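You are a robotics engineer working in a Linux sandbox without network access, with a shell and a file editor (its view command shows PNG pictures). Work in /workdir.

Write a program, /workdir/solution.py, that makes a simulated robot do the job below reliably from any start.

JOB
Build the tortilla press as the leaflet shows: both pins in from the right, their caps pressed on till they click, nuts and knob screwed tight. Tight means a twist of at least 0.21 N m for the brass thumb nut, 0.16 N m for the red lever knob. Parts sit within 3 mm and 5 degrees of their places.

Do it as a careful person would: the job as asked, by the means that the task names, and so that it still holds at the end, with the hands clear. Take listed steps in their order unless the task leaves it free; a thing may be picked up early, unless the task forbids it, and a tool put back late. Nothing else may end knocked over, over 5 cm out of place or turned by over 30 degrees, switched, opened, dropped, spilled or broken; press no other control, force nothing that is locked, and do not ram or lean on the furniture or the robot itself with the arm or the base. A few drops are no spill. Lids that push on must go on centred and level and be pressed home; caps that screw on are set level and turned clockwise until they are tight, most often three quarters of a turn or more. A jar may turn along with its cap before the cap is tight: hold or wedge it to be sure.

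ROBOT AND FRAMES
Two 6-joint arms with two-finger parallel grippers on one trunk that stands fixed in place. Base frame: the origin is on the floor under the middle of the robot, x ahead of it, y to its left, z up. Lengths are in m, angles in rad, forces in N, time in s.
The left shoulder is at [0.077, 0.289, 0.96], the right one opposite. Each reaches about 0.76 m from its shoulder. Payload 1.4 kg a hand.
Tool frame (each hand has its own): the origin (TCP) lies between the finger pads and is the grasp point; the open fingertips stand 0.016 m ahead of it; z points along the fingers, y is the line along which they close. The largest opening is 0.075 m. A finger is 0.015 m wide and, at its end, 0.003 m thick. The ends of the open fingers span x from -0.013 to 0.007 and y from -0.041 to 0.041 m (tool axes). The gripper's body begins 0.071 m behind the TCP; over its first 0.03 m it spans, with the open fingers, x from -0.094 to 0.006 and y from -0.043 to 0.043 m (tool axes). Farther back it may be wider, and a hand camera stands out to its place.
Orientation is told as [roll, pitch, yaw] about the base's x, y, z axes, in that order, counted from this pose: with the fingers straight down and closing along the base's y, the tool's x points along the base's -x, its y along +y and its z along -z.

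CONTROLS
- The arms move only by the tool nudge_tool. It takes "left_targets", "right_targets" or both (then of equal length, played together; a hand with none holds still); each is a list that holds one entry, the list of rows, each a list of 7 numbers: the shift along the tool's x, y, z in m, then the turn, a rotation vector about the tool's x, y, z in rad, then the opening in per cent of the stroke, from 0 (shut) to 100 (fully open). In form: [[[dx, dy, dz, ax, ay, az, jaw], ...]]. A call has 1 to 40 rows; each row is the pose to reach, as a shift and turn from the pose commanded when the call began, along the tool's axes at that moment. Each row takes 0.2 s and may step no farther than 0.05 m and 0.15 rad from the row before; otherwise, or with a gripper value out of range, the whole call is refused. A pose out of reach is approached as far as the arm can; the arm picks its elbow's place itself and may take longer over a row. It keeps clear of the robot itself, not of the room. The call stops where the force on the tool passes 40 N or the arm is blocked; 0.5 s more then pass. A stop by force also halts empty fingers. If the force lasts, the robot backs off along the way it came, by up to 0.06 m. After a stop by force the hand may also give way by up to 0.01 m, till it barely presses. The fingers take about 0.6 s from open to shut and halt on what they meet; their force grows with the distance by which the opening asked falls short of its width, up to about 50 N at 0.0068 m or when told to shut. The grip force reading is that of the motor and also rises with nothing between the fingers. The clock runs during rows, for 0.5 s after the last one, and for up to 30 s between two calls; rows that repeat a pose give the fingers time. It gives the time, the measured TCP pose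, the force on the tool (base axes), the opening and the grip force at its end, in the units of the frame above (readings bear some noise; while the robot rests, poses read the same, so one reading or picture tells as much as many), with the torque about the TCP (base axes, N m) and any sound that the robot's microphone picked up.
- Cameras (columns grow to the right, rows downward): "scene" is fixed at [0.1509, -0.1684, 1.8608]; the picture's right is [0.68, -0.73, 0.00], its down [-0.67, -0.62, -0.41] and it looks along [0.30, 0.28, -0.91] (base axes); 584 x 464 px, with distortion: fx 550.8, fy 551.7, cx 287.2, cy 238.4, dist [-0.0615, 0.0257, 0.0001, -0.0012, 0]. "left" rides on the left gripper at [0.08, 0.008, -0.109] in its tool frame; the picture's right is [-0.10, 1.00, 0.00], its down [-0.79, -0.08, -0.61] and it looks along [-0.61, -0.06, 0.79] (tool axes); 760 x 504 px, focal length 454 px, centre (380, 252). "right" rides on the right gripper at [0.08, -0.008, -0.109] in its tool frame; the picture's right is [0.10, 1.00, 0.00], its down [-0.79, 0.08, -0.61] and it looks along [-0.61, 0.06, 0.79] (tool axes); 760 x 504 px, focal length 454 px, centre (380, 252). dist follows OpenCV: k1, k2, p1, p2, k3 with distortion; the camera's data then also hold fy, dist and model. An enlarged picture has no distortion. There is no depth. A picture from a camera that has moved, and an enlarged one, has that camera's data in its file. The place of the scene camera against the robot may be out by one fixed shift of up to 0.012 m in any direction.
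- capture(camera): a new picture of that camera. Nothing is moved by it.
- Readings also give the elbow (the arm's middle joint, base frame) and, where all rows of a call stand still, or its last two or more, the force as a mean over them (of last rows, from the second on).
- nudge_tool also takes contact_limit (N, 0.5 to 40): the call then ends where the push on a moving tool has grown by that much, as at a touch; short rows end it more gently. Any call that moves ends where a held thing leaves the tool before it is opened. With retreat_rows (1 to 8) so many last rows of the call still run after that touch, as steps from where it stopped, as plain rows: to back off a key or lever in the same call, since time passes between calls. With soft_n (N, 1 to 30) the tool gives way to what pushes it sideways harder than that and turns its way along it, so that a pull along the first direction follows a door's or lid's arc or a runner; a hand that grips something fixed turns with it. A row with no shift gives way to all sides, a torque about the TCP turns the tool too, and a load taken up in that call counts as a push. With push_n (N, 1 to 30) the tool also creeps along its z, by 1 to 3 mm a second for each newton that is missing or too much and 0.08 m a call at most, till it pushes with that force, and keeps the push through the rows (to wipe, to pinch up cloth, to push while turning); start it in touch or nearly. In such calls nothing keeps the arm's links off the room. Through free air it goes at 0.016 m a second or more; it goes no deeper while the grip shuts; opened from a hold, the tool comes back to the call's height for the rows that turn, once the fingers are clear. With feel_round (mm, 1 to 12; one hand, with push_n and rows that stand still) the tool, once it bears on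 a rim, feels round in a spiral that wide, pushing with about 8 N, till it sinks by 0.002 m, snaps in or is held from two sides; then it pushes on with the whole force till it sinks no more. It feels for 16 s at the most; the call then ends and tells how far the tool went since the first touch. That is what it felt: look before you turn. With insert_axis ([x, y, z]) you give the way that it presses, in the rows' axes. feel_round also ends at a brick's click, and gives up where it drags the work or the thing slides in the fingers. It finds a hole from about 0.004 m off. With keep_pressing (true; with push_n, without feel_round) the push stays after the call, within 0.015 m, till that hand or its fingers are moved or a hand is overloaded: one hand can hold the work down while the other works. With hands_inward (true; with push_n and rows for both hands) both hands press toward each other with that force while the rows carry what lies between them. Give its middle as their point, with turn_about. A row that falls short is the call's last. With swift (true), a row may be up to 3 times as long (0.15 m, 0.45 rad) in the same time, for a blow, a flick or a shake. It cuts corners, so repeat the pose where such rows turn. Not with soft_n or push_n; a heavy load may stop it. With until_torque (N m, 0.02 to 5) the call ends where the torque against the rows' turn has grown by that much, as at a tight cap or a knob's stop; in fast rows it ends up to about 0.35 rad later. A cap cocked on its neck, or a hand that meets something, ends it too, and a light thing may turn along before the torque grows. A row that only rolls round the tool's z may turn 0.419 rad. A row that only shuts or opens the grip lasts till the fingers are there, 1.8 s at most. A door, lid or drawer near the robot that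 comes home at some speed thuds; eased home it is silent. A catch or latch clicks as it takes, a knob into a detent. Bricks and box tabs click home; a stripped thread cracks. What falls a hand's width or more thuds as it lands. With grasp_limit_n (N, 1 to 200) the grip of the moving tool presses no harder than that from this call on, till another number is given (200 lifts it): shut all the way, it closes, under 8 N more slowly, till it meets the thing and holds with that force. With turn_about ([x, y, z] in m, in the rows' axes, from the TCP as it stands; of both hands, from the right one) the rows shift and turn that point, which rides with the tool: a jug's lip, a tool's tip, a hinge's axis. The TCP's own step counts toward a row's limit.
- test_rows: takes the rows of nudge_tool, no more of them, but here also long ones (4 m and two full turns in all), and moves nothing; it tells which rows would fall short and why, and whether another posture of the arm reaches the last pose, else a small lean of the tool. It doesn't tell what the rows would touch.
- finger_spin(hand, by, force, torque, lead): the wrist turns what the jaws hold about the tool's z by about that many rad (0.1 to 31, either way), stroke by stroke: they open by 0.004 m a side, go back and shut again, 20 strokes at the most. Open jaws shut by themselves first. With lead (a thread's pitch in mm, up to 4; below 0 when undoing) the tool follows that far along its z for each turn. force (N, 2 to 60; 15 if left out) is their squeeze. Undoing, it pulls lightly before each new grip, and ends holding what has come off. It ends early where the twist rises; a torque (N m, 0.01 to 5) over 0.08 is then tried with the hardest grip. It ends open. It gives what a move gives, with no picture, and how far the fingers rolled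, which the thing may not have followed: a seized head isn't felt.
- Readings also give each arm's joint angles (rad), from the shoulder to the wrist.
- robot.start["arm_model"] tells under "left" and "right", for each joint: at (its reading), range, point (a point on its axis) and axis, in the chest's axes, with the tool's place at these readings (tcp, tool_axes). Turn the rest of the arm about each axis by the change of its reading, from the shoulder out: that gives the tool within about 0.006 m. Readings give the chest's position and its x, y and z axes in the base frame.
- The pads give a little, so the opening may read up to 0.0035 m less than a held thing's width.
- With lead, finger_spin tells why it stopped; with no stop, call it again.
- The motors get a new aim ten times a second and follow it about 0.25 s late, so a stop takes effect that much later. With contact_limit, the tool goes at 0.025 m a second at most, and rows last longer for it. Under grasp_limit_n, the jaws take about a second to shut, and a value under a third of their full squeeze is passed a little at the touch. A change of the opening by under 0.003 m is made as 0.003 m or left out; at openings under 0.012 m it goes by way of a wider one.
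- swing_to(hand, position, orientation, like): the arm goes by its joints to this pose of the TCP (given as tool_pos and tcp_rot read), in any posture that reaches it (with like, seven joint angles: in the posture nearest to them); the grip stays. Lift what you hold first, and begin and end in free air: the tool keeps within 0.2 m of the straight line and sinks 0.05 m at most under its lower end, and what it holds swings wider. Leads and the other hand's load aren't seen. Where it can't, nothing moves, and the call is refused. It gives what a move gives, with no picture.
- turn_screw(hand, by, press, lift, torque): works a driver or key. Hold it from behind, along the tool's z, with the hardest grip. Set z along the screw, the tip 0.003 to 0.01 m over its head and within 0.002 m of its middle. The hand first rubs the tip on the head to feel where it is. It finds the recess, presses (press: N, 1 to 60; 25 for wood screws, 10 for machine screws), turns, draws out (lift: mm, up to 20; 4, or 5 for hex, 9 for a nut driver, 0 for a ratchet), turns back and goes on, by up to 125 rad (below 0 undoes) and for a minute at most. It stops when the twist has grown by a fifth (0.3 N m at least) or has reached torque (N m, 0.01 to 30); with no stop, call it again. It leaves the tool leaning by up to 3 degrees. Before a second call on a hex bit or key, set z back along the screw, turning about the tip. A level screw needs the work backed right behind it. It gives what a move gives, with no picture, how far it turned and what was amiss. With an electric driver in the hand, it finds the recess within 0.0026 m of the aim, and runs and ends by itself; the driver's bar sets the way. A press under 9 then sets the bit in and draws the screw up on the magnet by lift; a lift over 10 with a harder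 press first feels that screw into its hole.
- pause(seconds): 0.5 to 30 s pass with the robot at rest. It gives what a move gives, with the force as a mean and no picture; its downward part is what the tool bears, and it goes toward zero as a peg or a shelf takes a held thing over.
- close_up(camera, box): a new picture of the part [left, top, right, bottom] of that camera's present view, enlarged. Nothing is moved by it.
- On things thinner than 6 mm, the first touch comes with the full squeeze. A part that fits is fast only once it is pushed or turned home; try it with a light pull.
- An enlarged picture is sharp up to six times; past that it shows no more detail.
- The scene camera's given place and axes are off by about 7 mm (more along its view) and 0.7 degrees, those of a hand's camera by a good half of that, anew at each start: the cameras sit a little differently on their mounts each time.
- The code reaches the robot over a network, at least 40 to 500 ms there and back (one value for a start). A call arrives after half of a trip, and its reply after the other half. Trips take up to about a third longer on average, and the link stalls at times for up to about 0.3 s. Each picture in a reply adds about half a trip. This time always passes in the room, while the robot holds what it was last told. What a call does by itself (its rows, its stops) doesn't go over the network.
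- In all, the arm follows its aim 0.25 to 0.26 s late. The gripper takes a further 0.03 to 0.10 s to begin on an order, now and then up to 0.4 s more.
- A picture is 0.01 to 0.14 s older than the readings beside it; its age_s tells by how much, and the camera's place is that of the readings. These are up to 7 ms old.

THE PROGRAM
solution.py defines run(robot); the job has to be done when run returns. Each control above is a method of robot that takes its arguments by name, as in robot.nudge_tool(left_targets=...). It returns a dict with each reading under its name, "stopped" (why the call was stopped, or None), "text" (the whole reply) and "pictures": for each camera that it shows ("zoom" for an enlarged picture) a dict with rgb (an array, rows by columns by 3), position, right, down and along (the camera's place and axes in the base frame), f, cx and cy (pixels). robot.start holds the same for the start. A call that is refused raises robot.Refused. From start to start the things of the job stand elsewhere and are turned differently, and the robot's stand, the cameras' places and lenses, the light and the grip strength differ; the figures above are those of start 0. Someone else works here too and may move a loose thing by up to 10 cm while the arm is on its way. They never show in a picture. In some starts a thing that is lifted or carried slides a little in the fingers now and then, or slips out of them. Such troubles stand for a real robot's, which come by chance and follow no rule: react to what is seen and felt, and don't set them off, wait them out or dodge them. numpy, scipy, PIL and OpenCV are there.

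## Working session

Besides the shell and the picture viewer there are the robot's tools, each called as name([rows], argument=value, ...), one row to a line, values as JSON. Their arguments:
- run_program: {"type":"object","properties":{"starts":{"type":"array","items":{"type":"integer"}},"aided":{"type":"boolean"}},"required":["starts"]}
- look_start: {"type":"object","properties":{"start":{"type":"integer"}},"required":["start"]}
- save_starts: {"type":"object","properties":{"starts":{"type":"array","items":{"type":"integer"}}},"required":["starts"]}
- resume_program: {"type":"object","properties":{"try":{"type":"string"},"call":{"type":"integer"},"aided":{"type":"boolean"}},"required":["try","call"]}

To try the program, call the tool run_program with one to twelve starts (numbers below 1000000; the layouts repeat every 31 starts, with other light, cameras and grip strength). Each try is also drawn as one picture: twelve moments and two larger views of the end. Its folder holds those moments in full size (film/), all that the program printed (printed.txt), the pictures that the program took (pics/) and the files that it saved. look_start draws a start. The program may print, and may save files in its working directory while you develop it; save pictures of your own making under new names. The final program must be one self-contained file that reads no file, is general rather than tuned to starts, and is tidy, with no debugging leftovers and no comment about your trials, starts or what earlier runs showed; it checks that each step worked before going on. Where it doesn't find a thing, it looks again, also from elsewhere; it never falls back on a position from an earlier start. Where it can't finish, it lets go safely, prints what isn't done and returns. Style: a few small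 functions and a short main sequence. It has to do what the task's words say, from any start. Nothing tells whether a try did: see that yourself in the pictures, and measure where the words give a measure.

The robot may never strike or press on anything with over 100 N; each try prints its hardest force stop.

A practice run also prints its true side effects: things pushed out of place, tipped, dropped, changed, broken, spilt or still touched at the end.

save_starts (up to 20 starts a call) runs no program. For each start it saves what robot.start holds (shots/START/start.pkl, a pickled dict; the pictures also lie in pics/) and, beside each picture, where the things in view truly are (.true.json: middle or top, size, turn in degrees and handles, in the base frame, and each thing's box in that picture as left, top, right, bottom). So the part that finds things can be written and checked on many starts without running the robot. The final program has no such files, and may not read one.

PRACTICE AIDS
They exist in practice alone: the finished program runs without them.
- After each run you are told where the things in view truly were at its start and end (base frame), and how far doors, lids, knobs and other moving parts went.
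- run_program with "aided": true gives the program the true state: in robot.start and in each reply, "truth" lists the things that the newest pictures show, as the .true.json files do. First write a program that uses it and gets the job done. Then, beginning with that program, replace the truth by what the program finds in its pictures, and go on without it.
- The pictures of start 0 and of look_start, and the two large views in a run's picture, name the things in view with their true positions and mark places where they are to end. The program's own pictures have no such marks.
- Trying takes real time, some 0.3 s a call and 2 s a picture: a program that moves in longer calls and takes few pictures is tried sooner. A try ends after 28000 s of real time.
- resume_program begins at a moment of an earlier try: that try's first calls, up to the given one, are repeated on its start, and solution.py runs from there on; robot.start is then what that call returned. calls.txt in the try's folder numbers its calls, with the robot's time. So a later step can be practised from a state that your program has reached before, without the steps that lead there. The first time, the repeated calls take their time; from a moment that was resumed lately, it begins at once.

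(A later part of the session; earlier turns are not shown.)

```bash
cd /workdir; cat src/e_view.py src/f_arm.py
```

```text
# ---------------------------------------------------------------- pictures

class View:
    size, f, centre = np.array([760, 504]), 453.5, np.array([380, 252])

    def __init__(self, camera):
        self.camera = camera

    def project(self, points):
        return points[..., :2] / np.maximum(points[..., 2:], .01) * self.f + self.centre

    def inside(self, pixels):
        return ((pixels > 3) & (pixels < self.size - 4)).all(-1)


class Picture(View):
    BINS = 8

    def __init__(self, data, camera):
        self.rgb, self.f, self.centre = data["rgb"], data["f"], np.array([data["cx"], data["cy"]])
        self.size, self.camera, self.maps = np.array(self.rgb.shape[1::-1]), camera, {}
        self.soft = cv2.GaussianBlur(self.rgb.astype(np.float32) + 30, (0, 0), .8)
        self.free, self.blockers = np.ones(self.size[::-1] + 2, np.uint8), []

    def blank(self, solids, margin):
        """Strikes out the places where these solids show, so that nothing else is found there."""
        self.blockers += solids
        for shape, T in solids:
            for corners in shape.solids:
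                points = place(inv(self.camera) @ T, corners)
                if points[:, 2].min() > .01:
                    rim = cv2.convexHull(np.int32(self.project(points) + 1.5))
                    cv2.fillConvexPoly(self.free, rim, 0)
                    cv2.polylines(self.free, [rim], True, 0, margin)

    def index(self, pixels):
        at = np.clip(pixels + 1.5, 0, self.size + 1).astype(int)
        return at[..., 1], at[..., 0]

    def edge_maps(self, blur):
        """For each direction, how near an edge of that direction is, less what is usual thereabouts."""
        if 0 not in self.maps:
            gx, gy = (cv2.Sobel(np.log(self.soft), cv2.CV_32F, dx, 1 - dx, scale=1 / 8) for dx in (1, 0))
            xx, yy, xy = (cv2.GaussianBlur((a * b).sum(2), (0, 0), 1) for a, b in ((gx, gx), (gy, gy), (gx, gy)))
            power, angle = np.hypot(xx - yy, 2 * xy), np.arctan2(2 * xy, xx - yy)
            power = 120 * power / (power + .035 ** 2)
            self.ridges = np.argwhere((power > 40) & ((power == cv2.dilate(power, np.ones((1, 3)))) | (power == cv2.dilate(power, np.ones((3, 1))))))
            self.angle = cv2.phase(*(cv2.GaussianBlur(a, (0, 0), 2) for a in (xx - yy, 2 * xy))) / 2
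            self.maps[0] = [np.uint8(power * np.maximum(np.cos(angle - k * 2 * np.pi / self.BINS), 0) ** 3)
                            for k in range(self.BINS)]
        if blur not in self.maps:
            disc = cv2.getStructuringElement(cv2.MORPH_ELLIPSE, (2 * (blur // 2) + 1,) * 2)
            near = [cv2.GaussianBlur(cv2.dilate(m, disc), (0, 0), blur / 2) for m in self.maps[0]]
            self.maps[blur] = np.array([np.pad(np.int8(m) - np.int8(cv2.blur(m, (41, 41)) // 2), 1) for m in near])
        return self.maps[blur]

    def edge_score(self, pixels, tangents, blur):
        k = np.round(np.arctan2(tangents[..., 0], -tangents[..., 1]) * self.BINS / np.pi).astype(int) % self.BINS
        return self.edge_maps(blur)[(k, *self.index(pixels))] * np.float32(1 / 120)

    def edges_on_levels(self, heights):
        """Random points of the picture's edges, and the headings there, were they to lie at these heights."""
        self.edge_maps(2)
        ridges = self.ridges[self.free[self.index(self.ridges[:, ::-1])] > 0]
        rows, columns = ridges[RANDOM.integers(0, len(ridges), len(heights))].T
        angles, ends = self.angle[rows, columns], []
        for k in (0, 1):
            rays = np.c_[(np.c_[columns - k * np.sin(angles), rows + k * np.cos(angles)] - self.centre) / self.f, 1 + 0 * rows] @ self.camera[:3, :3].T
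            ends.append(self.camera[:2, 3] + rays[:, :2] * ((heights - self.camera[2, 3]) / np.minimum(rays[:, 2], -.01))[:, None])
        return ends[0], np.arctan2(*(ends[1] - ends[0]).T[::-1])

    def paint_score(self, pixels, paint):
        """How well the colours at these pixels agree with a paint (logs of red over green and green over blue)."""
        if tuple(paint) not in self.maps:
            tint = -np.diff(np.log(np.maximum(self.soft - 22, 1)), axis=2)
            miss = norm(tint - np.clip(tint @ paint / (paint @ paint), .55, 1.3)[..., None] * paint)
            self.maps[tuple(paint)] = np.pad(np.uint8(255 * np.exp(-.5 * (miss / (.1 + .07 * norm(paint))) ** 2)), 1)
        return (self.maps[tuple(paint)] * self.free)[self.index(pixels)].mean(-1) / 255

    def edges_near(self, pixels, normals, reach=5):
        """Offsets along each normal, and the weight of the edge found there, if any."""
        steps = np.arange(-reach - 1.5, reach + 2, .5)
        profile = 0
        for k in (-1.5, 0, 1.5):
            at = (pixels + k * normals[:, ::-1] * [1, -1])[:, None] + normals[:, None] * steps[:, None]
            profile += cv2.remap(self.soft, np.float32(at), None, cv2.INTER_CUBIC, borderMode=cv2.BORDER_REPLICATE) / 3
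        slope = norm(profile[:, 2:] - profile[:, :-2])
        a, b, c = slope[:, :-2], slope[:, 1:-1], slope[:, 2:]
        peak = (b > a) & (b >= c)
        offsets = steps[2:-2] + np.where(peak, .25 * (c - a) / np.maximum(2 * b - a - c, 1e-9), 0)
        contrast = b / profile[:, 2:-2].mean(2)
        return offsets, peak * contrast ** 2 / (contrast ** 2 + .04 ** 2)


def unhidden(points, eye, solids):
    """Which points the eye sees past the solids, each a shape and its pose."""
    free = np.ones(len(points), bool)
    for shape, T in solids:
        to_middle = place(T, shape.middle) - eye
        near = free & (norm(np.cross(unit(points - eye), to_middle)) < shape.radius)
        if near.any():
            free[near] = ~shape.hides(place(inv(T), points[near]), place(inv(T), eye))
    return free


class Edges:
    """The visible edges of a shape in a picture, and how they move with a change of its pose."""

    def __init__(self, picture, shape, T, solids):
        eye, seen = picture.camera[:3, 3], inv(picture.camera) @ T
        at, along, weights = shape.outline(place(inv(T), eye))
        p = place(seen, at)
        tangents = (picture.project(place(seen, at + along * 1e-4)) - picture.project(p)) * 1e4
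        keep = picture.inside(picture.project(p)) & (p[:, 2] > .03) & (norm(tangents) * p[:, 2] > .25 * picture.f)
        keep[keep] = unhidden(place(T, at[keep]), eye, [(shape, T), *solids])
        self.at, p, self.tangents, self.weights = at[keep], p[keep], unit(tangents[keep]), weights[keep]
        self.pixels, self.normals, self.scale = picture.project(p), self.tangents[:, ::-1] * [1, -1], picture.f / p[:, 2]
        rates = ((self.normals @ np.eye(2, 3) - np.outer((self.normals * p[:, :2]).sum(1) / p[:, 2], Z))
                 * self.scale[:, None]) @ seen[:3, :3]
        self.rates = np.c_[rates, np.cross(self.at, rates)]
        self.seen, self.shown = seen, self.weights.sum() / weights[~shape.hides(at, place(inv(T), eye))].sum().clip(.1)


def sample(weights, count):
    return np.searchsorted(np.cumsum(weights), (np.arange(count) + .5) / count * weights.sum())


def swarm(score, members, blurs, elite=40):
    """Breeds the members toward a better score, on ever sharper edge maps."""
    least = members.std(0) * .015
    for blur in blurs:
        best = members[np.argsort(-score(members, blur))[:elite]]
        steps = (best[RANDOM.integers(0, elite, 700)] - best[RANDOM.integers(0, elite, 700)]) * .45
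        members = np.r_[best, best[RANDOM.integers(0, elite, 700)] + steps + RANDOM.normal(size=steps.shape) * least]
    return members[0]


def rough_fit(picture, edges, prior):
    """The change of pose, drawn from the prior, that best lays the edges on those of the picture."""
    pick = sample(edges.weights, 220)
    root = np.linalg.cholesky(prior + np.eye(6) * 1e-12)
    at = edges.at[pick]
    moves = np.array([np.broadcast_to(axis, at.shape) for axis in np.eye(3)] + [np.cross(axis, at) for axis in np.eye(3)])
    p = place(edges.seen, at)
    flow = (picture.project(p + 1e-4 * moves @ edges.seen[:3, :3].T) - edges.pixels[pick]) * 1e4
    flow = np.float32(root.T @ flow.reshape(6, -1))
    doubt = np.sqrt(np.mean(np.sum((edges.rates[pick] @ root) ** 2, axis=1)))

    def score(members, blur):
        pixels = np.float32(edges.pixels[pick]) + (np.float32(members) @ flow).reshape(len(members), -1, 2)
        return picture.edge_score(pixels, edges.tangents[pick], blur).mean(1) - .003 * (members ** 2).sum(1)

    blurs = [blur for blur in (14, 8, 8, 4, 4) if blur < 2 * doubt] + [2, 2]
    return root @ swarm(score, RANDOM.normal(size=(500 * len(blurs), 6)), blurs)


class Fit:
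    """A shape fitted to a picture, starting from a pose and the covariance of that pose."""

    def __init__(self, picture, shape, T, prior, solids):
        self.change, self.share, self.merit, self.pose, self.good = np.zeros(6), 0., 0., T, False
        weight = inv(prior + np.eye(6) * 1e-12)
        for width in (None, 2, 1.3, 1):
            edges = Edges(picture, shape, nudged(T, self.change), solids)
            self.count = len(edges.at)
            if self.count < 20:
                return
            if width is None:
                self.change = rough_fit(picture, edges, prior)
            else:
                self.refine(picture, edges, weight, width)
        self.scores = picture.edge_score(edges.pixels, edges.tangents, 2)
        self.pose, self.edges, self.merit = nudged(T, self.change), edges, np.average(self.scores, weights=edges.weights)
        self.good = self.share > .42 and self.merit > .33

    def evidence(self):
        """What the fit tells, allowing for small faults of the model, which upset the distance the most."""
        middle = self.edges.at.mean(0)
        ray = middle - inv(self.edges.seen)[:3, 3]
        A = adjoint(frame(middle, ray + [.01, .02, .03], ray))
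        damping = inv(np.eye(6) + self.info @ A @ spread([.15, .15, 7 * norm(ray)], .15) @ A.T)
        return damping @ self.info, damping @ self.pull

    def refine(self, picture, edges, weight, width):
        offsets, strengths = picture.edges_near(edges.pixels, edges.normals)
        width = width * np.maximum(1, edges.scale[:, None] * .3 * MM)
        trust = min(.25, 40 / len(offsets)) / (.4 ** 2 + (edges.scale * .2 * MM) ** 2)
        step = np.zeros(6)
        for _ in range(6):
            likely = strengths * np.exp(-.5 * ((offsets - (edges.rates @ step)[:, None]) / width) ** 2)
            total = likely.sum(1) + 1e-9
            found, matched = (likely * offsets).sum(1) / total, total / (total + .25)
            weighted = edges.rates.T * matched * trust
            self.info = weighted @ edges.rates
            self.pull = weighted @ found + self.info @ self.change
            step = np.linalg.solve(self.info + weight, self.pull) - self.change
        self.change = self.change + step
        self.share = matched.mean()


def candidates(picture, kind, rest, allowed):
    """Poses on the table at which the part's top edges and colour best agree with the picture."""
    to_camera = inv(picture.camera)
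    rest = pose(-place(rest, kind.shape.middle) * [1, 1, 0] + Z * (BOARD - .002)) @ rest
    eye = place(inv(rest), Z * 9)
    at, along, weights = kind.shape.outline(eye)
    seen = ~kind.shape.hides(at, eye) & (abs(along @ rest[2, :3]) < .9)
    at, along = place(rest, at[seen]), along[seen] @ rest[:3, :3].T
    pick = np.unique(sample(weights[seen], 90))
    core = place(rest, kind.core[:12])
    points = np.float32(np.r_[at[pick], at[pick] + along[pick] * MM, core])

    def poses(members):
        T = spin(Z, members[:, 2])
        T[:, :2, 3] = members[:, :2]
        return T

    def score(members, blur):
        first, second, inner = np.split(picture.project(place(np.float32(to_camera @ poses(members)), points)),
                                        [len(pick), 2 * len(pick)], axis=1)
        return picture.edge_score(first, second - first, blur).mean(1) + .25 * picture.paint_score(inner, kind.paint)

    k = RANDOM.integers(0, len(at), 120000)
    spots, headings = picture.edges_on_levels(at[k, 2])
    turns = headings - np.arctan2(along[k, 1], along[k, 0]) + np.pi * (k % 2)
    members = np.c_[spots - (spin(Z, turns) @ np.c_[at[k], 0 * k, ][..., None])[:, :2, 0], turns]
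    members = members[allowed(members[:, :2])]
    members = members[picture.paint_score(picture.project(place(to_camera @ poses(members), core[:6])), kind.paint) > .15][:10000]
    steps = np.array([.004, .004, .004 / kind.shape.radius])
    for blur, kept in ((8, 50), (4, 30), (4, 15), (4, 8), (2, 4), (2, 3)):
        if len(members):
            best = distinct(members[np.argsort(-score(members, blur))], steps * 3, kept)
            moves = spin(Z, best[:, 2])[:, :3, :3] @ (RANDOM.normal(size=(60, *best.shape)) * steps * blur / 8)[..., None]
            moves[:20] = np.stack([np.cos(best[:, 2]), np.sin(best[:, 2]), 0 * best[:, 2]], 1)[..., None] * RANDOM.normal(size=(20, len(best), 1, 1)) * kind.shape.radius / 4
            moves[:5, :, 2] = np.pi
            members = np.r_[best, best + [0, 0, np.pi], (best + moves[..., 0]).reshape(-1, 3)]
    return poses(members[:3]) @ rest


def distinct(ranked, apart, count):
    best = []
    while len(ranked) and len(best) < count:
        best.append(ranked[0])
        ranked = ranked[(abs(wrap(ranked - ranked[0])) > apart).any(1)]
    return np.array(best)


# ---------------------------------------------------------------- what is believed about parts and arms

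class Belief:
    """The covariance of a Kalman filter, whose members keep their own means."""

    def __init__(self):
        self.cov, self.members = np.zeros((0, 0)), []

    def add(self, member, cov):
        first = len(self.cov)
        self.cov = block_diag(self.cov, cov)
        self.members.append(member)
        return slice(first, len(self.cov))

    def fade(self, slot, keep, cov):
        self.cov[slot] *= keep
        self.cov[:, slot] *= keep
        self.cov[slot, slot] += cov

    def update(self, rates, info, pull):
        cross = self.cov @ rates.T
        gain = cross @ inv(np.eye(len(info)) + info @ rates @ cross)
        self.cov -= gain @ info @ cross.T
        self.cov = (self.cov + self.cov.T) / 2
        for member in self.members:
            member.correct((gain @ pull)[member.slot])


class Thing:
    """Something with a pose, counted from its parent (a part or a hand) or else from the robot's base."""

    def __init__(self, belief, name, kind=None):
        self.belief, self.name, self.kind = belief, name, kind
        self.parent, self.local, self.sure, self.last, self.not_at = None, None, False, None, []
        self.slot, self.cradled = belief.add(self, np.zeros((6, 6))), kind in CRADLES

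    @property
    def pose(self):
        return self.parent.pose @ self.local if self.parent else self.local

    @property
    def known(self):
        return self.local is not None and (not self.parent or self.parent.known)

    @property
    def middle(self):
        return place(self.pose, self.kind.shape.middle)

    def rates(self):
        rates = self.parent.rates() if self.parent else np.zeros((6, len(self.belief.cov)))
        rates[:, self.slot] += adjoint(self.pose)
        return rates

    def correct(self, change):
        if self.local is not None:
            self.local = nudged(self.local, change)

    def attach(self, parent, T, cov=np.zeros((6, 6))):
        self.parent, self.local = parent, inv(parent.pose) @ T if parent else T
        self.belief.fade(self.slot, 0, cov)

    def lose(self):
        self.last, self.parent, self.local, self.sure = self.middle, None, None, False

    def doubt(self, shift, turn, axes=None):
        self.belief.fade(self.slot, 1, part_spread(self.kind, self.pose, shift, turn, axes))


def part_spread(kind, T, shift, turn, axes=None):
    """Doubt about a part's pose, given in some axes (or the base's, at its middle), in the part's own axes."""
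    A = adjoint(inv(T) @ (pose(place(T, kind.shape.middle)) if axes is None else axes))
    A[5] *= not kind.is_round
    return A @ spread(shift, turn) @ A.T


class Arm:
    """Each joint truly stands off its reading by an offset, a flex under torque, backlash and a changing rest."""
    known = True
    ERRORS = np.array([[0, -8, 0, 0, 0, 0], [0, 1, .1, 7, 6, 6], [1, 0, 0, 1.2, 1.7, .7], [0] * 6]) * 1e-3
    DOUBTS = np.array([[22, 14, 10, 28, 28, 55], [.5, .4, .6, 3, 5, 3], [.7, .3, .3, 1.5, 1.5, 1], [1.2, 1.2, 1.5, 3, 3, 3]]) * 1e-3

    def __init__(self, robot, side, belief):
        self.robot, self.side, self.belief = robot, side, belief
        self.errors, self.slot = self.ERRORS.copy(), belief.add(self, np.diag(self.DOUBTS.ravel() ** 2))
        self.q, self.goal, self.way, self.trim, self.push, self.outside = None, *np.zeros((5, 6))
        self.held, self.grasp, self.carrying = None, None, False
        self.read(robot.start)
        self.command, self.adrift, self.jaw = tool_pose(side, self.q), True, self.width
        self.camera = Thing(belief, "camera")
        self.camera.attach(self, self.pose @ MOUNT[side], spread([2.8, 2.8, 3.8], .25))

    def read(self, reply):
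        T = pose(reply[self.side + "_tool_pos"], Rotation.from_euler("xyz", reply[self.side + "_tcp_rot"]).as_rotvec())
        q = joints_for(self.side, T @ DOWN)
        if self.q is not None:
            keep = np.exp(-norm(q - self.q) / .25)
            self.errors[3] *= keep
            self.belief.fade(slice(self.slot.stop - 6, self.slot.stop), keep, np.diag(self.DOUBTS[3] ** 2) * (1 - keep ** 2))
        self.q, self.width, self.reply = q, reply[self.side + "_grip_width"], reply
        self.torque, self.factors = np.array(reply[self.side + "_wrist_torque"]), self.error_factors(q, self.outside)
        self.correct(np.zeros(24))

    def error_factors(self, q, outside):
        torques = own_torques(self.side, q) + outside
        return np.array([np.ones(6), torques, np.clip(torques / .1 - self.way, -1, 1), np.ones(6)])

    def correct(self, change):
        self.errors += change.reshape(4, 6)
        self.joints = self.q + (self.errors * self.factors).sum(0)
        self.pose = tool_pose(self.side, self.joints)

    def rates(self):
        rates = np.zeros((6, len(self.belief.cov)))
        rates[:, self.slot] = np.tile(joint_twists(self.side, self.joints).T, 4) * self.factors.ravel()
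        return rates

    def room(self, T):
        return room(joints_for(self.side, T) - self.errors[0])

    def solids(self):
        return arm_solids(self.side, self.joints, self.width)

    def picture(self, focus=None):
        """A new picture, enlarged round a point if that is far off."""
        depth = place(inv(self.camera.pose), focus) if focus is not None else np.zeros(3)
        if depth[2] < .19:
            return Picture(self.robot.capture(camera=self.side)["pictures"][self.side], self.camera.pose)
        half = View.centre * max(.15 / depth[2], .25)
        middle = np.clip(View.centre + View.f * depth[:2] / depth[2], half, View.size - half)
        box = np.r_[middle - half, middle + half].round().astype(int).tolist()
        return Picture(self.robot.close_up(camera=self.side, box=box)["pictures"]["zoom"], self.camera.pose)

    def aims(self, path, push):
        """The commands that bring the soft joints truly along a path, under the load and a growing push."""
        aims = []
        for k, q in enumerate(path, 1):
            load = -(self.push + (push - self.push) * k / len(path))
            if self.carrying:
                centre = place(tool_pose(self.side, q) @ self.held.local, self.held.kind.centre)
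                load = load + wrench(centre, -9.81 * self.held.kind.mass * Z)
            moved = abs(q - self.goal) > .004
            self.way, self.goal = np.where(moved, np.sign(q - self.goal), self.way), np.where(moved, q, self.goal)
            self.outside = joint_twists(self.side, q) @ load
            reading = q - (self.errors * self.error_factors(q, self.outside)).sum(0)
            aims.append(reading - self.outside / STIFFNESS + FRICTION * self.way + self.trim)
        self.push = push
        return tool_pose(self.side, np.array(aims))

    def follow(self, path, jaw=None, push=np.zeros(6), rest=1, **limits):
        """Goes along a path of joint angles, one a row; jaw is the opening at its end, or for each row."""
        aims = self.aims(path, push)
        jaws = np.broadcast_to(self.jaw if jaw is None else jaw, len(aims))
        rows = []
        for before, aim, self.jaw in zip([self.command, *aims], aims, jaws):
            step = twist(inv(before) @ aim)
            rows += [(T, self.jaw) for T in line(before, aim, int(max(norm(step[:3]) / .045, norm(step[3:]) / .14)) + 1)]
        rows += rows[-1:] * rest
        while rows:
            now, rows = rows[:40], rows[40:]
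            targets = [[*twist(inv(self.command) @ T).tolist(), float(np.clip(jaw / .00075, 0, 100))] for T, jaw in now]
            self.read(self.robot.nudge_tool(**{self.side + "_targets": [targets]}, **limits))
            self.command = now[-1][0]
            if self.reply["stopped"]:
                self.command, self.adrift, self.push = tool_pose(self.side, self.q), True, np.zeros(6)
                raise Trouble(f"the {self.side} arm was stopped")

    def move(self, T, speed=.02, **how):
        """Goes straight to a pose, at so many metres a row."""
        step = twist(inv(self.pose) @ T)
        steps = int(max(norm(step[:3]) / speed, norm(step[3:]) / (5 * speed))) + 1
        self.follow(joints_for(self.side, line(self.pose, T, steps)), **how)

    def miss(self, T, point=(0, 0, .01)):
        """How far a point of the tool is from where it is in a pose, with a share for the turn."""
        return norm(place(self.pose, point) - place(T, point)) + .02 * norm(twist(inv(T) @ self.pose)[3:])

    def steer(self, T, point=(0, 0, .01)):
        """Trims the commands by what a point of the tool has missed a pose; slight turns are left to the friction."""
        turn = twist(inv(self.pose) @ T)[3:]
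        goal = self.pose @ pose(turn=turn - np.clip(turn, -.006, .006))
        goal[:3, 3] += place(T, point) - place(goal, point)
        self.trim = np.clip(self.trim + .8 * (joints_for(self.side, goal) - self.joints), -.06, .06)

    def settle(self, T, within, point=(0, 0, .01)):
        """Goes to a pose in free air, till a point of the tool has truly got there."""
        for _ in range(4):
            self.move(T)
            if self.miss(T, point) < within:
                return
            self.steer(T, point)
        if self.miss(T, point) > .006:
            raise Trouble(f"the {self.side} hand is held up by something")

    def grip(self, jaw, force=200):
        self.follow([self.joints], jaw, self.push, rest=3, grasp_limit_n=force)

    def anchor(self):
        """In free air, makes the commanded pose known again."""
        T = self.command @ DOWN
        self.read(self.robot.swing_to(hand=self.side, position=T[:3, 3].tolist(), like=list(self.reply[self.side + "_joint angles"]),
                                      orientation=Rotation.from_matrix(T[:3, :3]).as_euler("xyz").tolist()))
        self.adrift = False
```

```bash
cd /workdir; cat src/g_plan.py src/h_cell.py src/i_find.py
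```

```text
# ---------------------------------------------------------------- planning

KEEP_OUT = Shape(hulls=[[(x, y, z) for y in (-250, 250) for x, z in ((155, 0), (250, 290), (400, 290), (400, 0))]])
TRUNK = Shape([((-300, -450, 0), (150, 450, 895), 0)], grain=200)
SWEEP = np.array([.5, .5, .35, .25, .2, .15])
BACK = pose(-.045 * Z)


def nearby(solids, points):
    low, high = points.min(0) - .05, points.max(0) + .05
    boxes = [place(T, shape.corners) for shape, T in solids]
    return [solid for solid, box in zip(solids, boxes) if (box.min(0) < high).all() and (box.max(0) > low).all()]


def gap_between(solids, others):
    cloud = np.concatenate([place(T, shape.skin) for shape, T in solids])
    return min((shape.distance(place(inv(T), cloud)).min() for shape, T in nearby(others, cloud)), default=.05)


def clearance(arm, q, width, solids, floor=BOARD, load=None):
    """For each posture, how far the arm with its load stays from the solids and from the floor, beyond its errors."""
    chain = links(arm.side, np.atleast_2d(q))
    cloud = np.concatenate([place(T, shape.skin) for shape, T in hand_solids(np.eye(4), width)])
    margins = np.clip(.08 * norm(cloud * [1, 0, 1] - [0, 0, .01]), .0015, .015)
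    if load:
        cloud = np.r_[cloud, place(load.local, load.kind.shape.skin[::1 + len(load.kind.shape.skin) // 300])]
    points = np.concatenate([place(chain[5] @ TOOL, cloud)] + [place(chain[j], LIMBS[j].skin) for j in (2, 3)], axis=1)
    gaps, heights = np.full(points.shape[:2], .06), points[..., 2] - floor
    for shape, T in nearby(solids, points.reshape(-1, 3)):
        box = place(T, shape.corners)
        near = ((points > box.min(0) - .05) & (points < box.max(0) + .05)).all(-1)
        gaps[near] = np.minimum(gaps[near], shape.distance(place(inv(T), points[near])))
    margins = np.r_[margins, np.zeros(len(cloud) - len(margins)), np.full(points.shape[1] - len(cloud), .01)]
    return (np.array([gaps, heights]) - margins).min(2).T


def detours(arm, q):
    T = tool_pose(arm.side, q)
    inward = unit((SHOULDER[arm.side] - T[:3, 3]) * [1, 1, 0])
    lifted = [pose(up * Z + back * inward) @ T for up, back in product((.04, .1, .18), (0, .08, .18))]
    ways = [*joints_for(arm.side, np.array(lifted)), np.r_[q[0], 0, -.2, -.4, 0, q[5]]]
    return [q] + [way for way in ways if room(way) > .12]


def eased(corners, step):
    """Joint angles at most about a step apart along the corners, gentle at both ends, and how far each has come."""
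    lengths = np.r_[0, np.cumsum(norm(np.diff(corners, axis=0) * SWEEP))]
    far = (1 - np.cos(np.linspace(0, np.pi, int(lengths[-1] / step * 1.5) + 4))) / 2 * lengths[-1]
    return np.array([np.interp(far, lengths, column) for column in np.transpose(corners)]).T, far


def route(arm, goal, width, solids, floor):
    """A short path of joint angles that keeps clear of everything, or None."""
    ends = clearance(arm, [arm.joints, goal], width, solids, floor, arm.held) - .002
    tracks = [[arm.joints, a, b, goal] for a in detours(arm, arm.joints) for b in detours(arm, goal)]
    for corners in sorted(tracks, key=lambda corners: norm(np.diff(corners, axis=0) * SWEEP).sum()):
        path, far = eased(corners, .03)
        need = np.minimum(ends[0] + np.outer(far, [.1, .35]), ends[1] + np.outer(far[-1] - far, [.1, .35])).clip(max=[.018, .07])
        if all((clearance(arm, path[k::4], width, solids, floor, arm.held) > need[k::4]).all() for k in (0, 2, 1, 3)):
            return eased(corners, .045)[0][1:]


class Station:
    """What it costs an arm to have a part along some poses, for each grasp and each like turn of the part."""

    def __init__(self, arm, kind, poses, solids, floor, grasps=None, force=0., spare=.12):
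        self.arm, self.poses, self.solids, self.floor, self.grasps = arm, poses, solids, floor, grasps or kind.grasps
        self.force, hands = force, np.array([grasp.tool for grasp in self.grasps])[:, None, None]
        tools = np.array(poses) @ kind.likes[:, None] @ hands
        tools = np.concatenate([tools, tools[:, :, -1:] @ BACK], axis=2)
        self.q = joints_for(arm.side, tools)
        free = room(self.q - arm.errors[0]).min(-1)
        lowest = place(tools[:, :, -2], np.r_[PALM.corners[:8], LENS.corners[:8]])[..., 2].min(-1)
        self.cost = np.where((free > spare) & (lowest > floor + .008), 1, np.inf) * (
            .15 / np.maximum(free - .08, .01) + .5 * (1 + tools[:, :, -2, 2, 2]) + .05 * abs(self.q[:, :, -2, 5]))
        if force:
            push = wrench(poses[-1][:3, 3], force * poses[-1][:3, 2])
            give = joint_twists(arm.side, self.q[:, :, -2]) @ push / STIFFNESS
            self.cost += np.where(room(self.q[:, :, -2] - arm.errors[0] - give) > .1, 6 * norm(give), np.inf)
        self.checked = np.zeros(self.cost.shape, bool)

    def clear(self, g, like):
        if not self.checked[g, like]:
            q = self.q[g, like]
            self.checked[g, like] = True
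            gap = clearance(self.arm, np.r_[q, [(q[-1] + q[-2]) / 2]], self.grasps[g].opening, self.solids, self.floor)
            self.cost[g, like] += np.inf if gap.min() < 0 else 0
        return self.cost[g, like] < np.inf

    def best_like(self, g):
        return next((like for like in np.argsort(self.cost[g]) if self.cost[g, like] < np.inf and self.clear(g, like)), None)


def cheapest_grasp(*stations):
    """The cost and number of the grasp that looks best at all the stations."""
    costs = sum(station.cost.min(1) for station in stations) + [grasp.cost for grasp in stations[0].grasps]
    return costs.min(), costs.argmin()


def best_plan(plans):
    """A plan is an extra cost and some legs, a leg the stations that one grasp has to serve. Gives the cheapest
    plan that is free of collisions, with a grasp for each leg."""
    def price(plan):
        return plan[0] + sum(cheapest_grasp(*leg)[0] for leg in plan[1])

    prices = np.array([price(plan) for plan in plans] + [np.inf])
    while prices.min() < np.inf:
        k = prices.argmin()
        grasps = [cheapest_grasp(*leg)[1] for leg in plans[k][1]]
        if (price(plans[k]) <= prices[k]
                and all(station.best_like(g) is not None for leg, g in zip(plans[k][1], grasps) for station in leg)
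                and price(plans[k]) <= prices[k]):
            return prices[k], plans[k], grasps
        prices[k] = price(plans[k])
    return np.inf, None, None


def viewpoints(arm, focus, distance, steep, across):
    """Postures that look at a point from about that far, the most promising first."""
    count = 5000
    toward = unit(RANDOM.normal(size=(count, 3)))
    toward[:, 2] = -abs(toward[:, 2])
    far = distance * RANDOM.uniform(.75, 1.35, count)
    cameras = frame(focus - toward * far[:, None], RANDOM.normal(size=(count, 3)), toward) @ pose(turn=-.22 * X)
    q = joints_for(arm.side, cameras @ inv(arm.camera.local))
    merit = steep * -toward[:, 2] - abs(far / distance - 1) - .5 * norm((q - arm.joints) * SWEEP) - 3 * (toward @ across) ** 2
    keep = np.flatnonzero((room(q - arm.errors[0]) > .2) & (toward[:, 2] < -.25))
    keep = keep[np.argsort(-merit[keep])]
    return q[keep], cameras[keep], merit[keep]


def best_views(arm, focus, subjects, solids, floor, distance, steep, across):
    """Free postures from which the subjects (shapes with their poses) are seen well and across a direction, the best first."""
    rated = []
    for q, camera, merit in zip(*viewpoints(arm, focus, distance, steep, across)):
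        if (clearance(arm, q, arm.width, solids, floor, arm.held) > [.025, .06]).all():
            hand = hand_solids(tool_pose(arm.side, q), arm.width)[1:]
            for shape, T in subjects:
                edges = Edges(View(camera), shape, T, hand + [solid for solid in solids if solid[0] is not shape])
                near = [norm(place(T, at) - focus) < distance / 3 + .05 for at in (edges.at, shape.at)]
                merit += 5 * np.sqrt(near[0].sum() / (near[1].sum() + 1))
            rated.append((merit, q))
            if len(rated) == 70:
                break
    return [q for _, q in sorted(rated, key=lambda item: -item[0])]


# ---------------------------------------------------------------- the work cell: travelling and looking

PATCH = Shape([((-110, -150, -1), (110, 150, 0), 0)], rings=[(2, (0, 0, 0), 70, 1)], grain=100)
PARTS = [("base", BASE), ("plate", PLATE), ("lever", LEVER), ("block", BLOCK), ("fork", FORK),
         ("long pin", LONG_PIN), ("short pin", SHORT_PIN), ("knob", KNOB), ("first cap", CAP), ("second cap", CAP),
         ("first nut", NUT), ("second nut", NUT)]


class Cell:
    def __init__(self, robot):
        self.belief = Belief()
        self.arms = [Arm(robot, side, self.belief) for side in SHOULDER]
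        self.parts = {name: Thing(self.belief, name, kind) for name, kind in PARTS}
        self.base, self.finger = self.parts["base"], Thing(self.belief, "finger")
        self.origin = np.array([.42, .12, TABLE])
        self.floor, self.cradles, self.spots, self.built = BOARD + .07, [], [], [self.base]

    def other(self, arm):
        return self.arms[arm is self.arms[0]]

    def things(self, *but):
        return [(part.kind.shape, part.pose) for part in self.parts.values() if part.known and part not in but]

    def obstacles(self, *but):
        """The parts that lie still, the cradles, the robot's trunk and the zone behind the press where the leaflet stands."""
        held = [arm.held for arm in self.arms]
        return self.things(*but, *held) + self.cradles + [(TRUNK, np.eye(4)), (KEEP_OUT, pose(self.origin))]

    def around(self, arm):
        other = self.other(arm)
        return self.obstacles() + other.solids() + ([(other.held.kind.shape, other.held.pose)] if other.held else [])


def travel(cell, arm, q, jaw=None):
    """Takes the arm through free air to a posture."""
    width = arm.width if jaw is None else jaw
    path = route(arm, q, max(width, arm.width), cell.around(arm), cell.floor)
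    if path is None:
        raise Trouble(f"no free way for the {arm.side} arm")
    if arm.adrift:
        arm.anchor()
    arm.trim *= 0
    arm.follow(path, jaw, rest=2)
    check_load(arm)


def check_load(arm, share=1.):
    """Allows for a slide of the held part, and notices its loss."""
    part = arm.held
    if part and arm.width < arm.grasp.width - .006:
        arm.held, arm.carrying = None, False
        part.lose()
        raise Trouble(f"the {part.name} slipped out of the fingers")
    if part:
        part.doubt(share * np.array([1.5, .2, 1.5]), share * np.array([.5, 2.5, .5]), arm.pose @ pose(.008 * Z))


def park(cell, arm):
    home = np.array([.7 * np.sign(SHOULDER[arm.side][1]), -.1, 0, -.3, 0, 0])
    if norm(arm.joints - home) > .2 and not arm.held:
        travel(cell, arm, home)


def aim_camera(cell, arm, focus, subjects, distance=.27, steep=1.5, across=0 * Z, extra=()):
    """Moves the arm to a good view of the subjects; tells whether there was one."""
    for q in best_views(arm, focus, subjects, cell.around(arm) + list(extra), cell.floor, distance, steep, across)[:4]:
        if route(arm, q, arm.width, cell.around(arm), cell.floor) is not None:
            travel(cell, arm, q)
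            return True
    return False


def blockers(cell, arm, thing):
    return cell.things(thing) + arm.solids()[1:4] + cell.other(arm).solids()


def track(cell, arm, picture, thing, shape=None):
    """Fits a thing to the arm's newest picture and, if it fits, learns from it."""
    picture.camera = arm.camera.pose
    rates = adjoint(inv(thing.pose)) @ (thing.rates() - arm.camera.rates())
    rates[5] *= not (thing.kind and thing.kind.is_round)
    solids = [] if shape else blockers(cell, arm, thing)
    fit = Fit(picture, shape or thing.kind.shape, thing.pose, rates @ cell.belief.cov @ rates.T, solids)
    if fit.good:
        cell.belief.update(rates, *fit.evidence())
    picture.camera = arm.camera.pose
    return fit


def look(cell, arm, *parts, focus=None):
    """Takes a picture and tells which parts of the press, and of those given, it shows as expected."""
    picture = arm.picture(focus)
    order = cell.built + [part for part in parts if part not in cell.built]
    return [part for part in order if track(cell, arm, picture, part).good]


def wide_look(cell, arm):
    """A whole picture, from which the camera's place on the hand and the arm's errors are learnt first."""
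    picture = arm.picture()
    for s in BOTH if arm.width > .06 and not arm.held else ():
        cell.finger.attach(arm, arm.pose @ pose(s * arm.width / 2 * Y), spread(.3, .1))
        track(cell, arm, picture, cell.finger, FINGER_EDGES[s])
    if cell.base.known:
        track(cell, arm, picture, cell.base)
    picture.blank(arm.solids()[1:4], 20)
    picture.blank(cell.other(arm).solids(), 1)
    return picture


def sweep(cell, arm, x, y):
    """A whole picture of the table round a point, if the arm can take one."""
    focus = np.array([x, y, BOARD])
    return [wide_look(cell, arm)] if aim_camera(cell, arm, focus, [(PATCH, pose(focus))], .36, 4) else []


# ---------------------------------------------------------------- finding the parts

def strike_out(picture, part):
    kind = part.kind
    fit = Fit(picture, kind.shape, part.pose, part_spread(kind, part.pose, 5, 2), picture.blockers)
    picture.blank([(kind.shape, fit.pose if fit.good else part.pose)], 1)


def sightings(picture, kind, allowed):
    """Poses at which a picture may show a part, each with a rating."""
    for rest in kind.rests:
        for T in candidates(picture, kind, rest, allowed):
            tilt = 5 if kind in (BLOCK, LEVER, KNOB, PLATE) else 2
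            fit = Fit(picture, kind.shape, T, part_spread(kind, T, [4, 4, 4], [tilt, tilt, 2]), picture.blockers)
            if fit.merit:
                paint = picture.paint_score(picture.project(place(fit.edges.seen, kind.core)), kind.paint)
                yield (fit.merit + .25 * paint) * min(1, fit.edges.shown / .8) ** .5, fit.pose


def search(cell, pictures, parts):
    """Looks for parts in whole pictures, the largest first, and tells whether it found them all."""
    for picture, part in product(pictures, cell.parts.values()):
        if part.known:
            strike_out(picture, part)
    for part in parts:
        def allowed(xy):
            free = (xy[:, 0] > .17) & (xy[:, 0] < cell.origin[0] + .19) & (abs(xy[:, 1] - cell.origin[1]) < .62)
            return free & np.all([norm(xy - wrong[:2]) > .025 for wrong in part.not_at], axis=0)

        found = [sighting for picture in pictures for sighting in sightings(picture, part.kind, allowed)]
        rating, T = max(found, key=lambda sighting: sighting[0], default=(0, None))
        if rating > .62:
            part.attach(None, T, part_spread(part.kind, T, 7, [5, 5, 4]))
            part.sure = False
            for picture in pictures:
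                strike_out(picture, part)
    return all(part.known for part in parts)


def hunt(cell, part, near):
    """Looks for a part round a point, then all over the table, with either hand."""
    grid = [cell.origin[:2] + offset for offset in product((-.12, .05), np.arange(-.45, .5, .15))]
    for spot in [near[:2], near[:2]] + sorted(grid, key=lambda spot: norm(spot - near[:2])):
        spot = spot + RANDOM.uniform(-.03, .03, 2)
        arm = min(cell.arms, key=lambda arm: norm(spot - SHOULDER[arm.side][:2]) + 9 * bool(arm.held))
        park(cell, cell.other(arm))
        if search(cell, sweep(cell, arm, *spot), [part]):
            return
    raise Trouble(f"the {part.name} was not found")


def survey(cell):
    """Finds the base, then the parts to its left and right."""
    parts = list(cell.parts.values())
    for arm in cell.arms[::-1]:
        park(cell, arm)
    hunt(cell, cell.base, np.array([.47, .12]))
    T = frame([*cell.base.pose[:2, 3], TABLE], cell.base.pose[:3, 1], Z)
    cell.base.attach(None, T, part_spread(BASE, T, [15, 15, .3], [.4, .4, 3]))
    cell.origin = np.r_[cell.base.middle[:2], TABLE]
    for arm, side, wanted in zip(cell.arms, (1, -1), (parts[1:4], parts[4:])):
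        park(cell, cell.other(arm))
        offsets = [(0, 0), (-.1, .25), (.06, .27)] + [(0, .38)] * (side > 0)
        pictures = [picture for x, y in offsets for picture in sweep(cell, arm, *cell.origin[:2] + [x, side * y])]
        search(cell, pictures, wanted)
        for part in wanted:
            part.last = cell.origin + side * .27 * Y
    cell.floor = BOARD


def turned_round(part):
    """The part's pose had it lain the other way round."""
    return spin(Z, np.pi, part.middle) @ part.pose


def way_round(cell, arm, picture, part):
    """How much better a picture shows the part as believed than the other way round, by the edges that differ."""
    kind, solids = part.kind, blockers(cell, arm, part)
    fits = [Fit(picture, kind.shape, T, part_spread(kind, T, 1.5, 2), solids) for T in (part.pose, turned_round(part))]
    if not all(fit.merit for fit in fits):
        return 0
    apart = norm(fits[0].edges.pixels[:, None] - fits[1].edges.pixels) / fits[0].edges.scale.mean()
    differing = [apart.min(1) > .0016, apart.min(0) > .0016]
    return np.subtract(*[((fit.scores - .3) * fit.edges.weights)[own].sum() for fit, own in zip(fits, differing)])


def watcher_for(cell, point):
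    return min((arm for arm in cell.arms if not arm.held), key=lambda arm: norm(point - SHOULDER[arm.side]))


def inspect(cell, part):
    """Looks closely at a part from several sides; tells whether it is where it was believed to be."""
    arm, view, hits, evidence = watcher_for(cell, part.middle), 0 * Z, 0, 0
    park(cell, cell.other(arm))
    for _ in range(4):
        distance = .17 + 1.2 * part.kind.shape.radius
        if aim_camera(cell, arm, part.middle, [(part.kind.shape, part.pose)], distance, 1, view):
            view, picture = unit(part.middle - arm.camera.pose[:3, 3]), arm.picture()
            track(cell, arm, picture, cell.base)
            if part.kind.two_ways and not part.sure:
                evidence += way_round(cell, arm, picture, part)
                if evidence < 0:
                    evidence = -evidence
                    part.attach(None, turned_round(part), part_spread(part.kind, turned_round(part), 4, 4))
            hits += track(cell, arm, picture, part).good
        if hits >= 2 and (part.sure or not part.kind.two_ways or evidence > 1):
            break
    part.sure = hits >= 2
    return part.sure


def locate(cell, part):
    """Makes sure of where a part lies, and finds it again if it has been moved or dropped."""
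    for _ in range(4):
        if not part.known:
            hunt(cell, part, part.last)
        known = part.sure
        if inspect(cell, part):
            return
        part.not_at = part.not_at + [part.middle] if not known else []
        part.lose()
    raise Trouble(f"the {part.name} could not be made out")
```

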